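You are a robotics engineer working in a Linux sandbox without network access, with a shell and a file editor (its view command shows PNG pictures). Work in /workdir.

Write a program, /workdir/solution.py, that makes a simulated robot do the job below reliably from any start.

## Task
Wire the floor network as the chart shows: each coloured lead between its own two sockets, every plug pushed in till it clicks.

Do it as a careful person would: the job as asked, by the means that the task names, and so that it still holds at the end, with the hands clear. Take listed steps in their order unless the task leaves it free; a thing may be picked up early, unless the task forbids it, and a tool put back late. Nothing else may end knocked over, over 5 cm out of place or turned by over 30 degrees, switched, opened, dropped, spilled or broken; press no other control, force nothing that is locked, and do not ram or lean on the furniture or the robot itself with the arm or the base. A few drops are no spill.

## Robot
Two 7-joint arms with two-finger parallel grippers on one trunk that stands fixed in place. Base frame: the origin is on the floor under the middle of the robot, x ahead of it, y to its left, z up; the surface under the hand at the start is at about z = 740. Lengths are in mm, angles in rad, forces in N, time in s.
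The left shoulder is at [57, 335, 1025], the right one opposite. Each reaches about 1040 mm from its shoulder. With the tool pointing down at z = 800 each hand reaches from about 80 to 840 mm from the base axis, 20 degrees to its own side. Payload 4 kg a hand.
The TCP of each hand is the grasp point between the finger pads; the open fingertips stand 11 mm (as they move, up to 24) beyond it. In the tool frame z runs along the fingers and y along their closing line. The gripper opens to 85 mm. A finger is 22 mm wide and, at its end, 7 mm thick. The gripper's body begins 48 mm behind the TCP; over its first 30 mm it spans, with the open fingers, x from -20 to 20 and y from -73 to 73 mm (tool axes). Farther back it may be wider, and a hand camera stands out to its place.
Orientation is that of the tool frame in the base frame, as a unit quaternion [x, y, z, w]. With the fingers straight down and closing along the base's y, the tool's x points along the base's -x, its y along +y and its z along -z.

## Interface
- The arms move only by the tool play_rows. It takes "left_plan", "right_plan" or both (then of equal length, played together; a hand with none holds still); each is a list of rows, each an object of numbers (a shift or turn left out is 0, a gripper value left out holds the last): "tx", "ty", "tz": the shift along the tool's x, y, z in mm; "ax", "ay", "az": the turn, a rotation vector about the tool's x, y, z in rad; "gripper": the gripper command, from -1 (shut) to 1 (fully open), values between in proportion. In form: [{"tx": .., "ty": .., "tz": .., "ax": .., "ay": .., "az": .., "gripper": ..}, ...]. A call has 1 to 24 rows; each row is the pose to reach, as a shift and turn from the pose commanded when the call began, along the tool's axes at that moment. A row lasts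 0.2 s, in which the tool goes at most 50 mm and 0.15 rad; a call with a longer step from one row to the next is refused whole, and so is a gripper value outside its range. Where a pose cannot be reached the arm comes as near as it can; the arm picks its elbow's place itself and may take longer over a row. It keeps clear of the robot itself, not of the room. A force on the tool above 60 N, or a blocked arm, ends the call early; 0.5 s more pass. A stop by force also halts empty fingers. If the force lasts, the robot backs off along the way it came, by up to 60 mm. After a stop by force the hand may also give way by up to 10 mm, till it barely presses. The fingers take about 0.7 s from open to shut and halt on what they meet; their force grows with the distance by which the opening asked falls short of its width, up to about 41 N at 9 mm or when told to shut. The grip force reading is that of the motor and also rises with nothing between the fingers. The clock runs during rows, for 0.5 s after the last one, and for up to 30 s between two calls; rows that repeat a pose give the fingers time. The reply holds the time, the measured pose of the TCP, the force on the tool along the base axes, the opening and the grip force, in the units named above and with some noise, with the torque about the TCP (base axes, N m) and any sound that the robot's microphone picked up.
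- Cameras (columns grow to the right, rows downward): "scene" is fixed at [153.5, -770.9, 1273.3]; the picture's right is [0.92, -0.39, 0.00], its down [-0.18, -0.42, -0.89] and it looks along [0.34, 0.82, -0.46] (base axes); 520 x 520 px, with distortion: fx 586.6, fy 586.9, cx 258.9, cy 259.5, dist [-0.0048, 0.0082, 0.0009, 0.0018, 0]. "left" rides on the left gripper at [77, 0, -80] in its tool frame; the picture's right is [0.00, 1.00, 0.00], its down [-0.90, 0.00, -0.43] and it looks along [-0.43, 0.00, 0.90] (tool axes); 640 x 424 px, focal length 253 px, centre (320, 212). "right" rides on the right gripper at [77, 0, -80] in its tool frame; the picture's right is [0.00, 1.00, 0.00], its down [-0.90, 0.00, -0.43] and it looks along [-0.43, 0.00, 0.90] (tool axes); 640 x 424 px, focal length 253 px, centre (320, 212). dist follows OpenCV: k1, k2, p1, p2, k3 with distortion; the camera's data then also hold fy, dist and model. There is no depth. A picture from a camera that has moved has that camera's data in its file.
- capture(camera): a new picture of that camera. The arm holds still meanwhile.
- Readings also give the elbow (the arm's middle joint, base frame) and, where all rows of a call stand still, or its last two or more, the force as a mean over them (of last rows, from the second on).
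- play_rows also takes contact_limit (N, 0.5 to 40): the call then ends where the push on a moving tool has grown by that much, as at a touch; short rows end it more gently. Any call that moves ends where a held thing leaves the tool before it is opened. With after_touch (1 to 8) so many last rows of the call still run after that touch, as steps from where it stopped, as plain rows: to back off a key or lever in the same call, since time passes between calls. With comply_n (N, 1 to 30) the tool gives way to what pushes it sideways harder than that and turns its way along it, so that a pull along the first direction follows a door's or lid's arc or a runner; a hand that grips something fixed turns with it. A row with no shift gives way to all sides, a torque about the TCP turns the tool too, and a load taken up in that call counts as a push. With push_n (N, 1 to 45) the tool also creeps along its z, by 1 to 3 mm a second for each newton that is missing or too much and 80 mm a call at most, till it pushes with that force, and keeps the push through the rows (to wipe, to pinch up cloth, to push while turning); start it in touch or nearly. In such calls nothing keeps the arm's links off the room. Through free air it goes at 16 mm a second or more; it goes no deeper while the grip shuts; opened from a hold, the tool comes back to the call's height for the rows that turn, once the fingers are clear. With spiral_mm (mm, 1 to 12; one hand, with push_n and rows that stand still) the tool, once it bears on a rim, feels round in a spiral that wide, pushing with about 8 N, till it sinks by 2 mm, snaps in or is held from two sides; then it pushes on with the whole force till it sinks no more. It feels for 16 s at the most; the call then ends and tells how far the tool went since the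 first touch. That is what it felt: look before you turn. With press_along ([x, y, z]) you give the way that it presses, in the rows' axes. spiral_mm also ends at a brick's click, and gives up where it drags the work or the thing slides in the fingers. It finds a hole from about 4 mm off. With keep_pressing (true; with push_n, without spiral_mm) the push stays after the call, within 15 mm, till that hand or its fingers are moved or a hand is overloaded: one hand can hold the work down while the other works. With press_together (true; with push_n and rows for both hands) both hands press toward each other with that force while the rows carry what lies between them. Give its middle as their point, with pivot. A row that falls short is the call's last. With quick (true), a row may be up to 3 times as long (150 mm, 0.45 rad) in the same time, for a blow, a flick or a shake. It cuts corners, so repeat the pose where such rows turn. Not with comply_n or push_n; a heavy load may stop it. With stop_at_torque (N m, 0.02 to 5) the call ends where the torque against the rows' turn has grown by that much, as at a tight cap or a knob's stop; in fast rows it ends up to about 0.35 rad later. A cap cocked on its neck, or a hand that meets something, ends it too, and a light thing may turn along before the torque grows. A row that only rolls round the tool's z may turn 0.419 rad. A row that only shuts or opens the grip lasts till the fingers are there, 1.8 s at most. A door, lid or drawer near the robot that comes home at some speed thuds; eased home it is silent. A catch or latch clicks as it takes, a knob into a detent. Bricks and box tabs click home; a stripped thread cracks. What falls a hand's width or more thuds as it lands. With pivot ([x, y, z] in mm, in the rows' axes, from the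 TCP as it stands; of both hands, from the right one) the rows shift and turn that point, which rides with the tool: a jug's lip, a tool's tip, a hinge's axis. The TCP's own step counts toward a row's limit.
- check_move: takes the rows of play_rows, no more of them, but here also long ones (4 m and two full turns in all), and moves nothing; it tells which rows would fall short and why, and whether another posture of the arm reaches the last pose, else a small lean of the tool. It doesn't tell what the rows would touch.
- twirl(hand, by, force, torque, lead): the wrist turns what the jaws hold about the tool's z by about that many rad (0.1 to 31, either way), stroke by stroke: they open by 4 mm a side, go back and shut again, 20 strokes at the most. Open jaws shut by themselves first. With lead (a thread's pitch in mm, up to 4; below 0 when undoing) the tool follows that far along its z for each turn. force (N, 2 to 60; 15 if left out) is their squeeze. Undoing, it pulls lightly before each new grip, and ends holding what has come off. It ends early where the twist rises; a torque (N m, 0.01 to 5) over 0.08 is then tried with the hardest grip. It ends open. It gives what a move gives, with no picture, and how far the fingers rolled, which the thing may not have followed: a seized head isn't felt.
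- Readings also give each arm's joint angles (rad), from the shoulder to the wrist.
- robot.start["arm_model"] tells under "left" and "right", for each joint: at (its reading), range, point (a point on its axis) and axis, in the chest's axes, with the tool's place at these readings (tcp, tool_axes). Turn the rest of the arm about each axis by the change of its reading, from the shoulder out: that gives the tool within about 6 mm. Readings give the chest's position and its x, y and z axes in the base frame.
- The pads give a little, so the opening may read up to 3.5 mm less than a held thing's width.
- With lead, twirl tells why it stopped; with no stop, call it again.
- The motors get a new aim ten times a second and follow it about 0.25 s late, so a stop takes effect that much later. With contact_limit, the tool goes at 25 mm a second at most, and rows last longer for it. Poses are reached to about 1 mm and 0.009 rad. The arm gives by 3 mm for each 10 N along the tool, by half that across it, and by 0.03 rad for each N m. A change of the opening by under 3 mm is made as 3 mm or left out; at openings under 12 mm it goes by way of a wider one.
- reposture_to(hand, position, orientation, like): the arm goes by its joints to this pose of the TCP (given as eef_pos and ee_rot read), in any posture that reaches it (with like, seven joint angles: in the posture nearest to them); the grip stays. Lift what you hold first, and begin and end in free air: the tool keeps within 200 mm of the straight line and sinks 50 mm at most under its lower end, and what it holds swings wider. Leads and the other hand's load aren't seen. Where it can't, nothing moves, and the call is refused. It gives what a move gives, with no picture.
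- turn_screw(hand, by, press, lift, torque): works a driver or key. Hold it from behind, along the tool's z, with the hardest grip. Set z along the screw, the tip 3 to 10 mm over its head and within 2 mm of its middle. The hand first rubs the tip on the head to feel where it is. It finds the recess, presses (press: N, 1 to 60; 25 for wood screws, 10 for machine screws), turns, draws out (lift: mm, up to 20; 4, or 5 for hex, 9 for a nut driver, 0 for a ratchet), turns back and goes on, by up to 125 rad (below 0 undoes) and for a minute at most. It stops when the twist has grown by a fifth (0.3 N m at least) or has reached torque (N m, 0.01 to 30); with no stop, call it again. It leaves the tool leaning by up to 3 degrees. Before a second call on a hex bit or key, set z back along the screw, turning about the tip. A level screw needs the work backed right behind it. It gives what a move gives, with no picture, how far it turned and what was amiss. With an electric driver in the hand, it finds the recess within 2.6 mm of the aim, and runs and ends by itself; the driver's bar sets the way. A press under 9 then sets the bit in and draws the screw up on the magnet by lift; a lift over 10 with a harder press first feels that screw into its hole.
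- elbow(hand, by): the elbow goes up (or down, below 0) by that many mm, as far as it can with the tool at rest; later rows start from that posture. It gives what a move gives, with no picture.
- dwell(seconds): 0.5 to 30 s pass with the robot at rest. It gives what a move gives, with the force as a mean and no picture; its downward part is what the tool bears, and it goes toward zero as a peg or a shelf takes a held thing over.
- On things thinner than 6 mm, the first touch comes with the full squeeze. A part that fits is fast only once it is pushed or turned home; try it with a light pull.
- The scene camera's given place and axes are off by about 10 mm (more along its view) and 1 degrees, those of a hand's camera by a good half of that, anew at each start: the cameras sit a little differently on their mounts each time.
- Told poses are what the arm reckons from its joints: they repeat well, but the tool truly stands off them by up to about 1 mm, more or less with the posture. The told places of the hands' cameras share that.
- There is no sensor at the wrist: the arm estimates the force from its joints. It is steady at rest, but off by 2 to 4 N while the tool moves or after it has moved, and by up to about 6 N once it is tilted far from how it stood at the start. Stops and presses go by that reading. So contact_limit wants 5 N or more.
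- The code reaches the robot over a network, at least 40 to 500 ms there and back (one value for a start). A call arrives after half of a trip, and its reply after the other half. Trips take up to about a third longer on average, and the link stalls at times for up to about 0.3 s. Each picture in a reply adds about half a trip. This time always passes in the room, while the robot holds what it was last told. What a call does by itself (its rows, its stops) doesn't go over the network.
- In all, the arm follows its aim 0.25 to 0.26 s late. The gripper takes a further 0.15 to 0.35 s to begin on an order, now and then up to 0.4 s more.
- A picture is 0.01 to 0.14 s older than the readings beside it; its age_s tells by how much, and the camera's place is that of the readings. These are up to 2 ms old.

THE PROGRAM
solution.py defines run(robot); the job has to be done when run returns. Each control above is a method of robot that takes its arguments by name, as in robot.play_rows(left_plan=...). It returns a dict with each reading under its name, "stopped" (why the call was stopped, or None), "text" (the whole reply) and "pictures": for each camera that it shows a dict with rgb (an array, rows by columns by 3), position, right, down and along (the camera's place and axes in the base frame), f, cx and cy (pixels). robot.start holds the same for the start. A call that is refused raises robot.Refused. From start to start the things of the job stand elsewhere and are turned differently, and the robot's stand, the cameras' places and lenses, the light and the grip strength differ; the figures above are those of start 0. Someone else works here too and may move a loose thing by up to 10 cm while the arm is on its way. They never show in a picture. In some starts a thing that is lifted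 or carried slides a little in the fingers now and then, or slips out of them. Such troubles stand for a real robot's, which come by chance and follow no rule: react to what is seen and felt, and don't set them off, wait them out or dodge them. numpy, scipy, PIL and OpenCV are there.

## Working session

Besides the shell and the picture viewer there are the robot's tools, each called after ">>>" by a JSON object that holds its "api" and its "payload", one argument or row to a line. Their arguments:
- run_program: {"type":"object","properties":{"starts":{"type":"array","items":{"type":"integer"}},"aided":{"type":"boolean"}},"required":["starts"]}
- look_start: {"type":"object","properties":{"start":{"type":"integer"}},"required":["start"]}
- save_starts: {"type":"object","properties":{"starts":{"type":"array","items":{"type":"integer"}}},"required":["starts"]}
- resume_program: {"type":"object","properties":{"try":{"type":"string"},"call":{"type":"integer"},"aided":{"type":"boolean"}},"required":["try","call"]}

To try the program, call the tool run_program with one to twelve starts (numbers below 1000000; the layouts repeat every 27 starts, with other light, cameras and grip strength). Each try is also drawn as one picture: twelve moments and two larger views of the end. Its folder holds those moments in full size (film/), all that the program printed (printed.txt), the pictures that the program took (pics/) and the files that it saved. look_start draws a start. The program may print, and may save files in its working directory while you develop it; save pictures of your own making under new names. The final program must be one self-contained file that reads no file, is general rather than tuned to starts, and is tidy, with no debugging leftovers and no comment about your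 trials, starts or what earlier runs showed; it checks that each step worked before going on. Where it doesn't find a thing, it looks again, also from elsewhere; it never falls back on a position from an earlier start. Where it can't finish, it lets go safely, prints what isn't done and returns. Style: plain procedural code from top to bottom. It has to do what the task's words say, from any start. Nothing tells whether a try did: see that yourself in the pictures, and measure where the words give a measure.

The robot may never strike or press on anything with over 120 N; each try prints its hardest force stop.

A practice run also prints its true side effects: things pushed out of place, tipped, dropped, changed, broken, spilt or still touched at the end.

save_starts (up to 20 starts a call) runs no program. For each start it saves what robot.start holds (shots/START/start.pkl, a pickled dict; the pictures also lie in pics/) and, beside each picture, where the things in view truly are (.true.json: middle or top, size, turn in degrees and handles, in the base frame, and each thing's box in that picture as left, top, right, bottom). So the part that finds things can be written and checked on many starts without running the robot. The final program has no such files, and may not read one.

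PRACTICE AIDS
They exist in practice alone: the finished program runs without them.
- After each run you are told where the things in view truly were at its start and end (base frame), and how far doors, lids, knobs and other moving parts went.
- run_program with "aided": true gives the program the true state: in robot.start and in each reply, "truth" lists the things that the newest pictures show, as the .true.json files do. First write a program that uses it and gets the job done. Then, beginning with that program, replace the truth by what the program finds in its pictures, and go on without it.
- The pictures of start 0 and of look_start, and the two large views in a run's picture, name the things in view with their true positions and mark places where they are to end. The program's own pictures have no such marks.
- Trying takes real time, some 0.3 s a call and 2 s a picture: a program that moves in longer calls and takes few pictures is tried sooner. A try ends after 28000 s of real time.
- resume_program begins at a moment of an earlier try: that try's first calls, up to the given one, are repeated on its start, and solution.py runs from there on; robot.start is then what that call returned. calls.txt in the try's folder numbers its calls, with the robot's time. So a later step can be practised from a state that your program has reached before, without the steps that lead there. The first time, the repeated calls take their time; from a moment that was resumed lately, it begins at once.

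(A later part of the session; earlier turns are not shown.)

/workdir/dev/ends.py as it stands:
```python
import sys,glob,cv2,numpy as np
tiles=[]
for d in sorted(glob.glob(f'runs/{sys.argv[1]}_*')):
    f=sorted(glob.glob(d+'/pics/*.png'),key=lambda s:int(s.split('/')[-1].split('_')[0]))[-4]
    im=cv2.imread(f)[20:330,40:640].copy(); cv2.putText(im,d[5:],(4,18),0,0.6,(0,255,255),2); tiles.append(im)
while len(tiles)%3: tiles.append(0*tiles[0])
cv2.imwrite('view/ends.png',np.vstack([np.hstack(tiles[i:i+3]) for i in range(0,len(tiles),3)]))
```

```bash
cd /workdir && md5sum solution.py solution_050.py && ls runs | tail -26 | tr '\n' ' ' && ls runs/051_start425 && cut -d' ' -f4- runs/05[01]_*/calls.txt | sort | uniq -c | sort -rn | head; python dev/ends.py 051
```

```text
749ad37aa47e687f3c7e54ba3321ad60  solution.py
749ad37aa47e687f3c7e54ba3321ad60  solution_050.py
049_start382 049_start398 050_start405 050_start406 050_start407 050_start408 050_start409 050_start410 050_start411 050_start412 050_start413 050_start414 050_start415 050_start416 051_start417 051_start418 051_start419 051_start420 051_start421 051_start422 051_start423 051_start424 051_start425 051_start426 051_start427 051_start428 calls.txt
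film
film.png
pics
printed.txt
solution.py
   6814 play_rows
   2448 capture
    945 check_move
    248 reposture_to
```

View /workdir/view/ends.png

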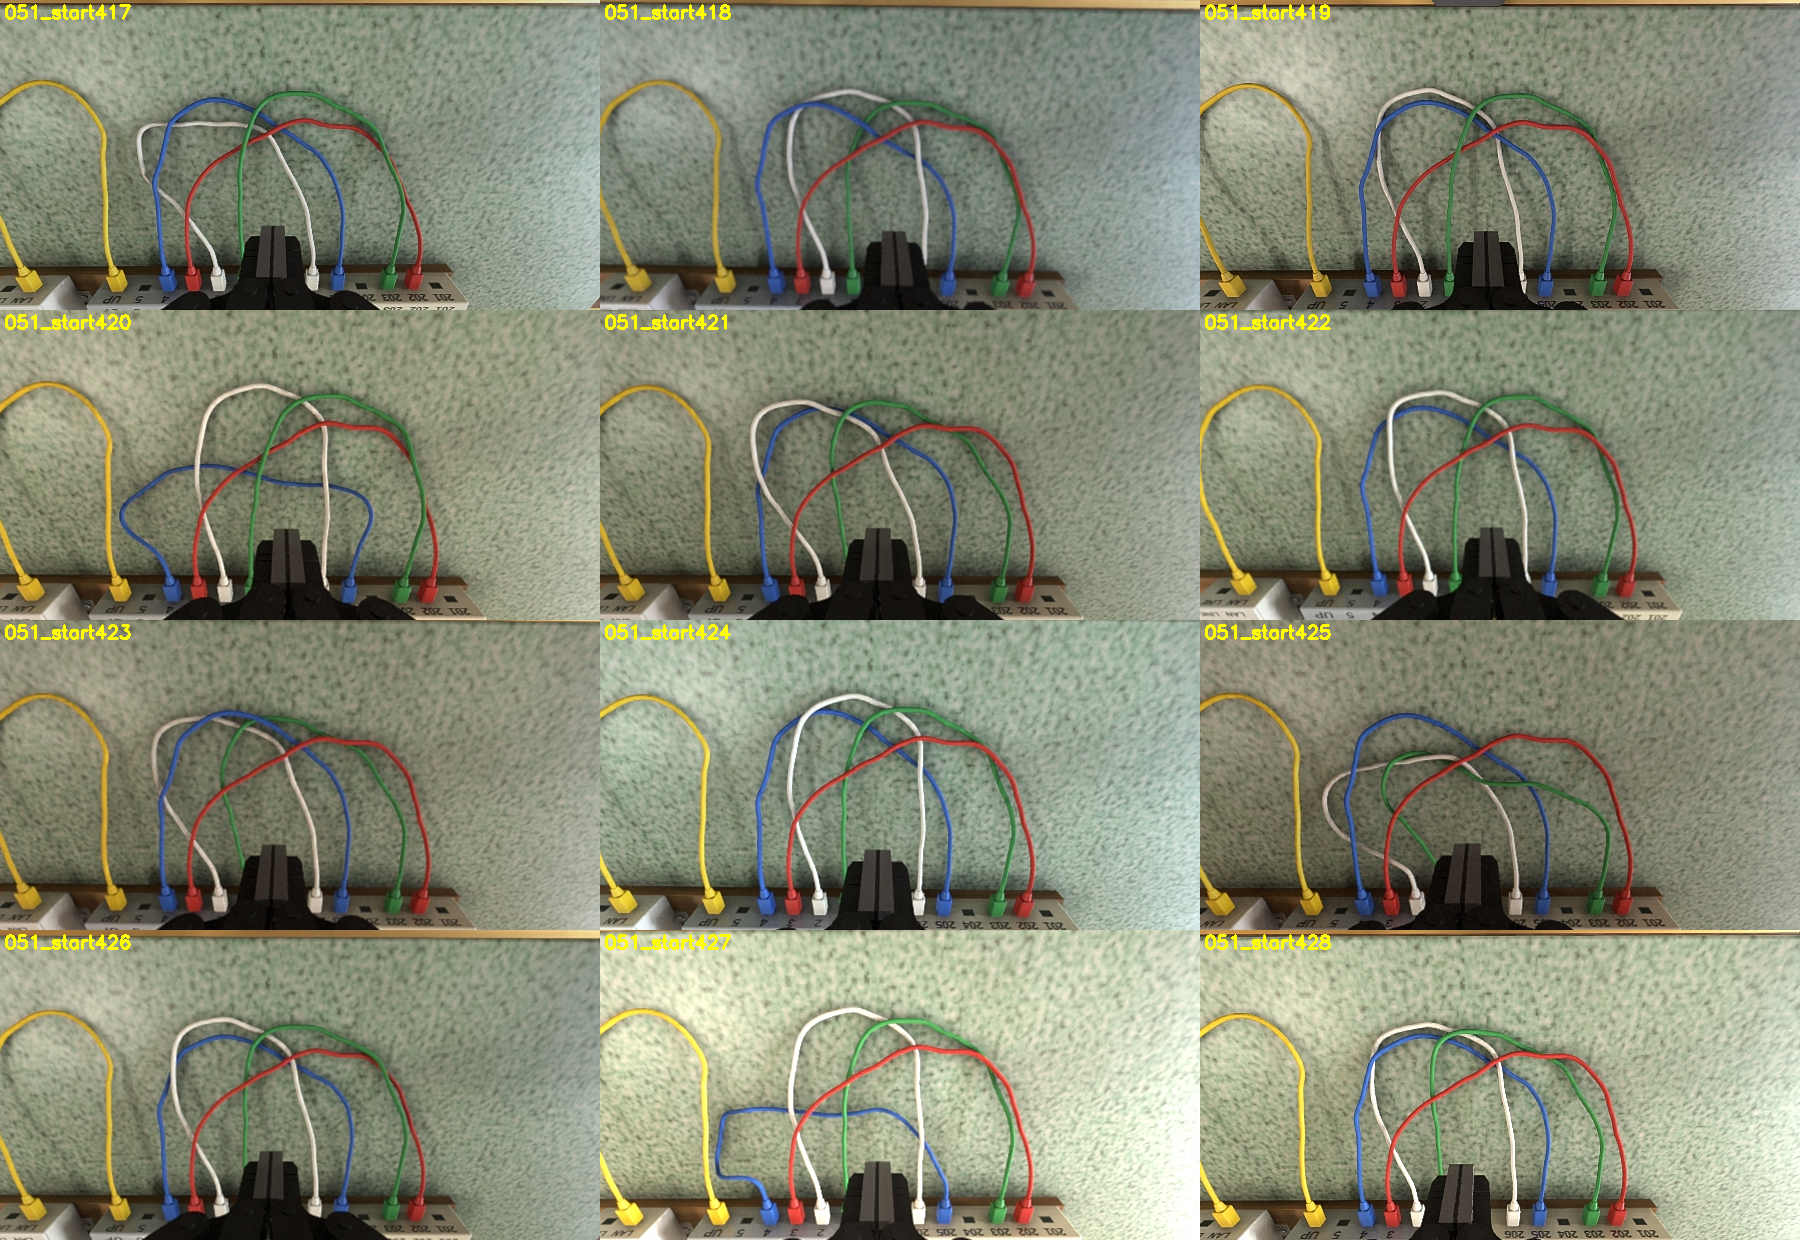

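>>> {"api": "run_program", "payload": {
  "starts": [429,430,431]
}}

```text
start 429: the program ran to its end; ended at 670 s after 406 calls; force stops 0; side effects: none; picture: runs/052_start429/film.png
truly, at the start (base frame, mm): red lead middle [376.0, 328.0, 743.0]; red plug middle [312.0, 588.0, 747.0], turned 13.0 degrees; red plug middle [457.0, 74.0, 747.0], turned -157.0 degrees; green lead middle [369.0, 109.0, 743.0]; green plug middle [340.0, 375.0, 747.0], turned 4.0 degrees; green plug middle [402.0, -157.0, 747.0], turned -174.0 degrees; yellow lead middle [456.0, 31.0, 743.0]; yellow plug middle [376.0, 285.0, 747.0], turned 12.0 degrees; yellow plug middle [552.0, -218.0, 747.0], turned -159.0 degrees; blue lead middle [474.0, 229.0, 744.0]; blue plug middle [444.0, 494.0, 747.0], turned 8.0 degrees; blue plug middle [510.0, -35.0, 747.0], turned -171.0 degrees; white lead middle [536.0, 102.0, 743.0]; white plug middle [421.0, 336.0, 747.0], turned 43.0 degrees; white plug middle [602.0, -156.0, 747.0], turned -164.0 degrees; wiring chart middle [715.0, 384.0, 862.0], turned -76.0 degrees
truly, at the end (base frame, mm): red lead middle [399.0, 263.0, 760.0]; red plug middle [484.0, 422.0, 782.0], turned -75.0 degrees; red plug middle [555.0, 154.0, 781.0], turned -75.0 degrees; green lead middle [387.0, 264.0, 760.0]; green plug middle [493.0, 391.0, 782.0], turned -75.0 degrees; green plug middle [538.0, 216.0, 782.0], turned -76.0 degrees; yellow lead middle [460.0, -19.0, 760.0]; yellow plug middle [580.0, 62.0, 782.0], turned -75.0 degrees; yellow plug middle [608.0, -44.0, 782.0], turned -75.0 degrees; blue lead middle [413.0, 184.0, 760.0]; blue plug middle [509.0, 329.0, 782.0], turned -75.0 degrees; blue plug middle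 [564.0, 124.0, 782.0], turned -75.0 degrees; white lead middle [414.0, 181.0, 757.0]; white plug middle [517.0, 298.0, 782.0], turned -75.0 degrees; white plug middle [547.0, 185.0, 782.0], turned -75.0 degrees; wiring chart middle [715.0, 384.0, 862.0], turned -76.0 degrees
All plugs have clicked home.

start 430: the program ran to its end; ended at 689 s after 445 calls; force stops 0; side effects: none; picture: runs/052_start430/film.png
truly, at the start (base frame, mm): red lead middle [332.0, 147.0, 743.0]; red plug middle [317.0, 414.0, 747.0], turned 3.0 degrees; red plug middle [348.0, -120.0, 747.0], turned -176.0 degrees; green lead middle [398.0, -99.0, 743.0]; green plug middle [370.0, 165.0, 747.0], turned -4.0 degrees; green plug middle [458.0, -360.0, 747.0], turned -166.0 degrees; yellow lead middle [489.0, -65.0, 748.0]; yellow plug middle [395.0, 183.0, 747.0], turned -50.0 degrees; yellow plug middle [623.0, -295.0, 747.0], turned -91.0 degrees; blue lead middle [516.0, -10.0, 743.0]; blue plug middle [501.0, 257.0, 747.0], turned 2.0 degrees; blue plug middle [525.0, -277.0, 747.0], turned -177.0 degrees; white lead middle [498.0, -57.0, 744.0]; white plug middle [461.0, 199.0, 747.0], turned -11.0 degrees; white plug middle [567.0, -311.0, 747.0], turned -173.0 degrees; separator leaflet middle [836.0, -158.0, 873.0], turned 102.0 degrees
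truly, at the end (base frame, mm): red lead middle [417.0, 151.0, 763.0]; red plug middle [510.0, 311.0, 782.0], turned -78.0 degrees; red plug middle [569.0, 41.0, 782.0], turned -78.0 degrees; green lead middle [407.0, 157.0, 759.0]; green plug middle [516.0, 280.0, 782.0], turned -79.0 degrees; green plug middle [556.0, 103.0, 782.0], turned -77.0 degrees; yellow lead middle [466.0, -127.0, 760.0]; yellow plug middle [590.0, -53.0, 782.0], turned -78.0 degrees; yellow plug middle [613.0, -160.0, 782.0], turned -78.0 degrees; blue lead middle [427.0, 79.0, 759.0]; blue plug middle [530.0, 217.0, 782.0], turned -77.0 degrees; blue plug middle [576.0, 9.0, 782.0], turned -77.0 degrees; white lead middle [427.0, 69.0, 760.0]; white plug middle [537.0, 186.0, 782.0], turned -77.0 degrees; white plug middle [562.0, 72.0, 782.0], turned -76.0 degrees; wiring chart middle [728.0, 298.0, 862.0], turned -77.0 degrees
All plugs have clicked home.

start 431: the program ran to its end; ended at 762 s after 427 calls; force stops 0; side effects: none; picture: runs/052_start431/film.png
truly, at the start (base frame, mm): red lead middle [453.0, 195.0, 744.0]; red plug middle [417.0, 458.0, 747.0], turned 9.0 degrees; red plug middle [459.0, -69.0, 747.0], turned 171.0 degrees; green lead middle [469.0, 78.0, 745.0]; green plug middle [405.0, 336.0, 747.0], turned 20.0 degrees; green plug middle [494.0, -187.0, 747.0], turned -179.0 degrees; yellow lead middle [522.0, 40.0, 743.0]; yellow plug middle [469.0, 303.0, 747.0], turned 11.0 degrees; yellow plug middle [575.0, -222.0, 747.0], turned -169.0 degrees; blue lead middle [531.0, 182.0, 743.0]; blue plug middle [496.0, 447.0, 747.0], turned 8.0 degrees; blue plug middle [567.0, -84.0, 747.0], turned -172.0 degrees; white lead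 middle [619.0, 149.0, 743.0]; white plug middle [561.0, 410.0, 747.0], turned 12.0 degrees; white plug middle [676.0, -112.0, 747.0], turned -168.0 degrees; wiring chart middle [857.0, 410.0, 862.0], turned -85.0 degrees
truly, at the end (base frame, mm): red lead middle [514.0, 280.0, 761.0]; red plug middle [619.0, 432.0, 782.0], turned -82.0 degrees; red plug middle [657.0, 158.0, 782.0], turned -82.0 degrees; green lead middle [507.0, 275.0, 759.0]; green plug middle [623.0, 400.0, 782.0], turned -82.0 degrees; green plug middle [648.0, 221.0, 782.0], turned -82.0 degrees; yellow lead middle [541.0, -3.0, 759.0]; yellow plug middle [670.0, 63.0, 782.0], turned -82.0 degrees; yellow plug middle [685.0, -45.0, 782.0], turned -82.0 degrees; blue lead middle [516.0, 210.0, 760.0]; blue plug middle [632.0, 337.0, 782.0], turned -82.0 degrees; blue plug middle [661.0, 126.0, 782.0], turned -82.0 degrees; white lead middle [521.0, 197.0, 758.0]; white plug middle [636.0, 305.0, 782.0], turned -82.0 degrees; white plug middle [653.0, 189.0, 782.0], turned -82.0 degrees; wiring chart middle [857.0, 410.0, 862.0], turned -85.0 degrees
All plugs have clicked home.
```

```bash
cd /workdir && md5sum solution.py runs/05[012]_*/solution.py | cut -d' ' -f1 | sort | uniq -c; cat runs/05[012]_*/printed.txt | sort | uniq -c; python dev/ends.py '05[02]'
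```

```text
     28 749ad37aa47e687f3c7e54ba3321ad60
     27 All plugs have clicked home.
```

View /workdir/view/ends.png

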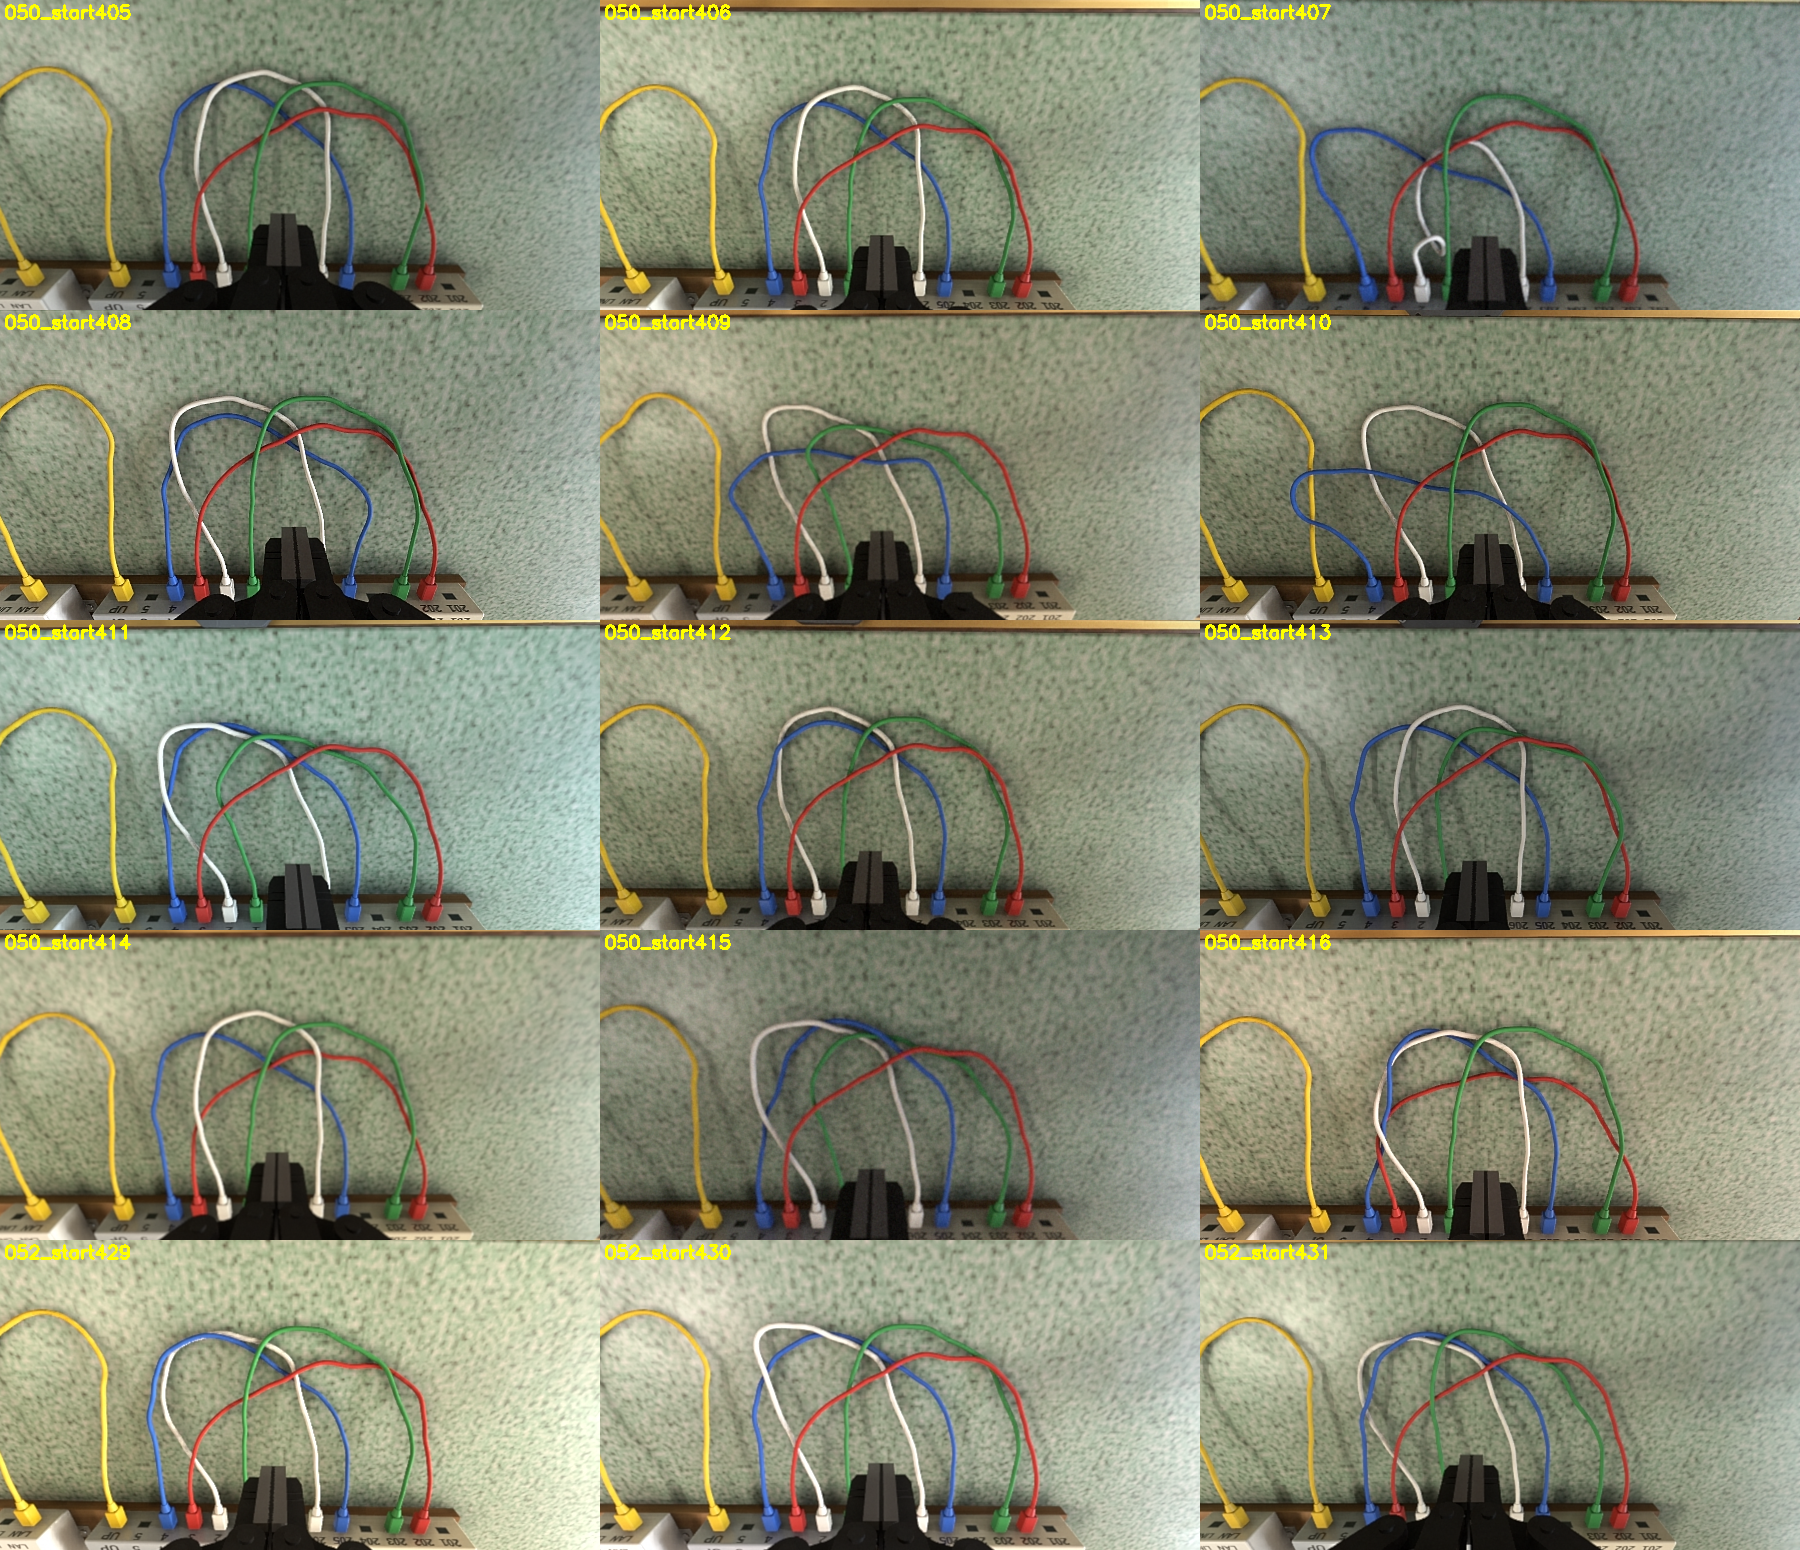

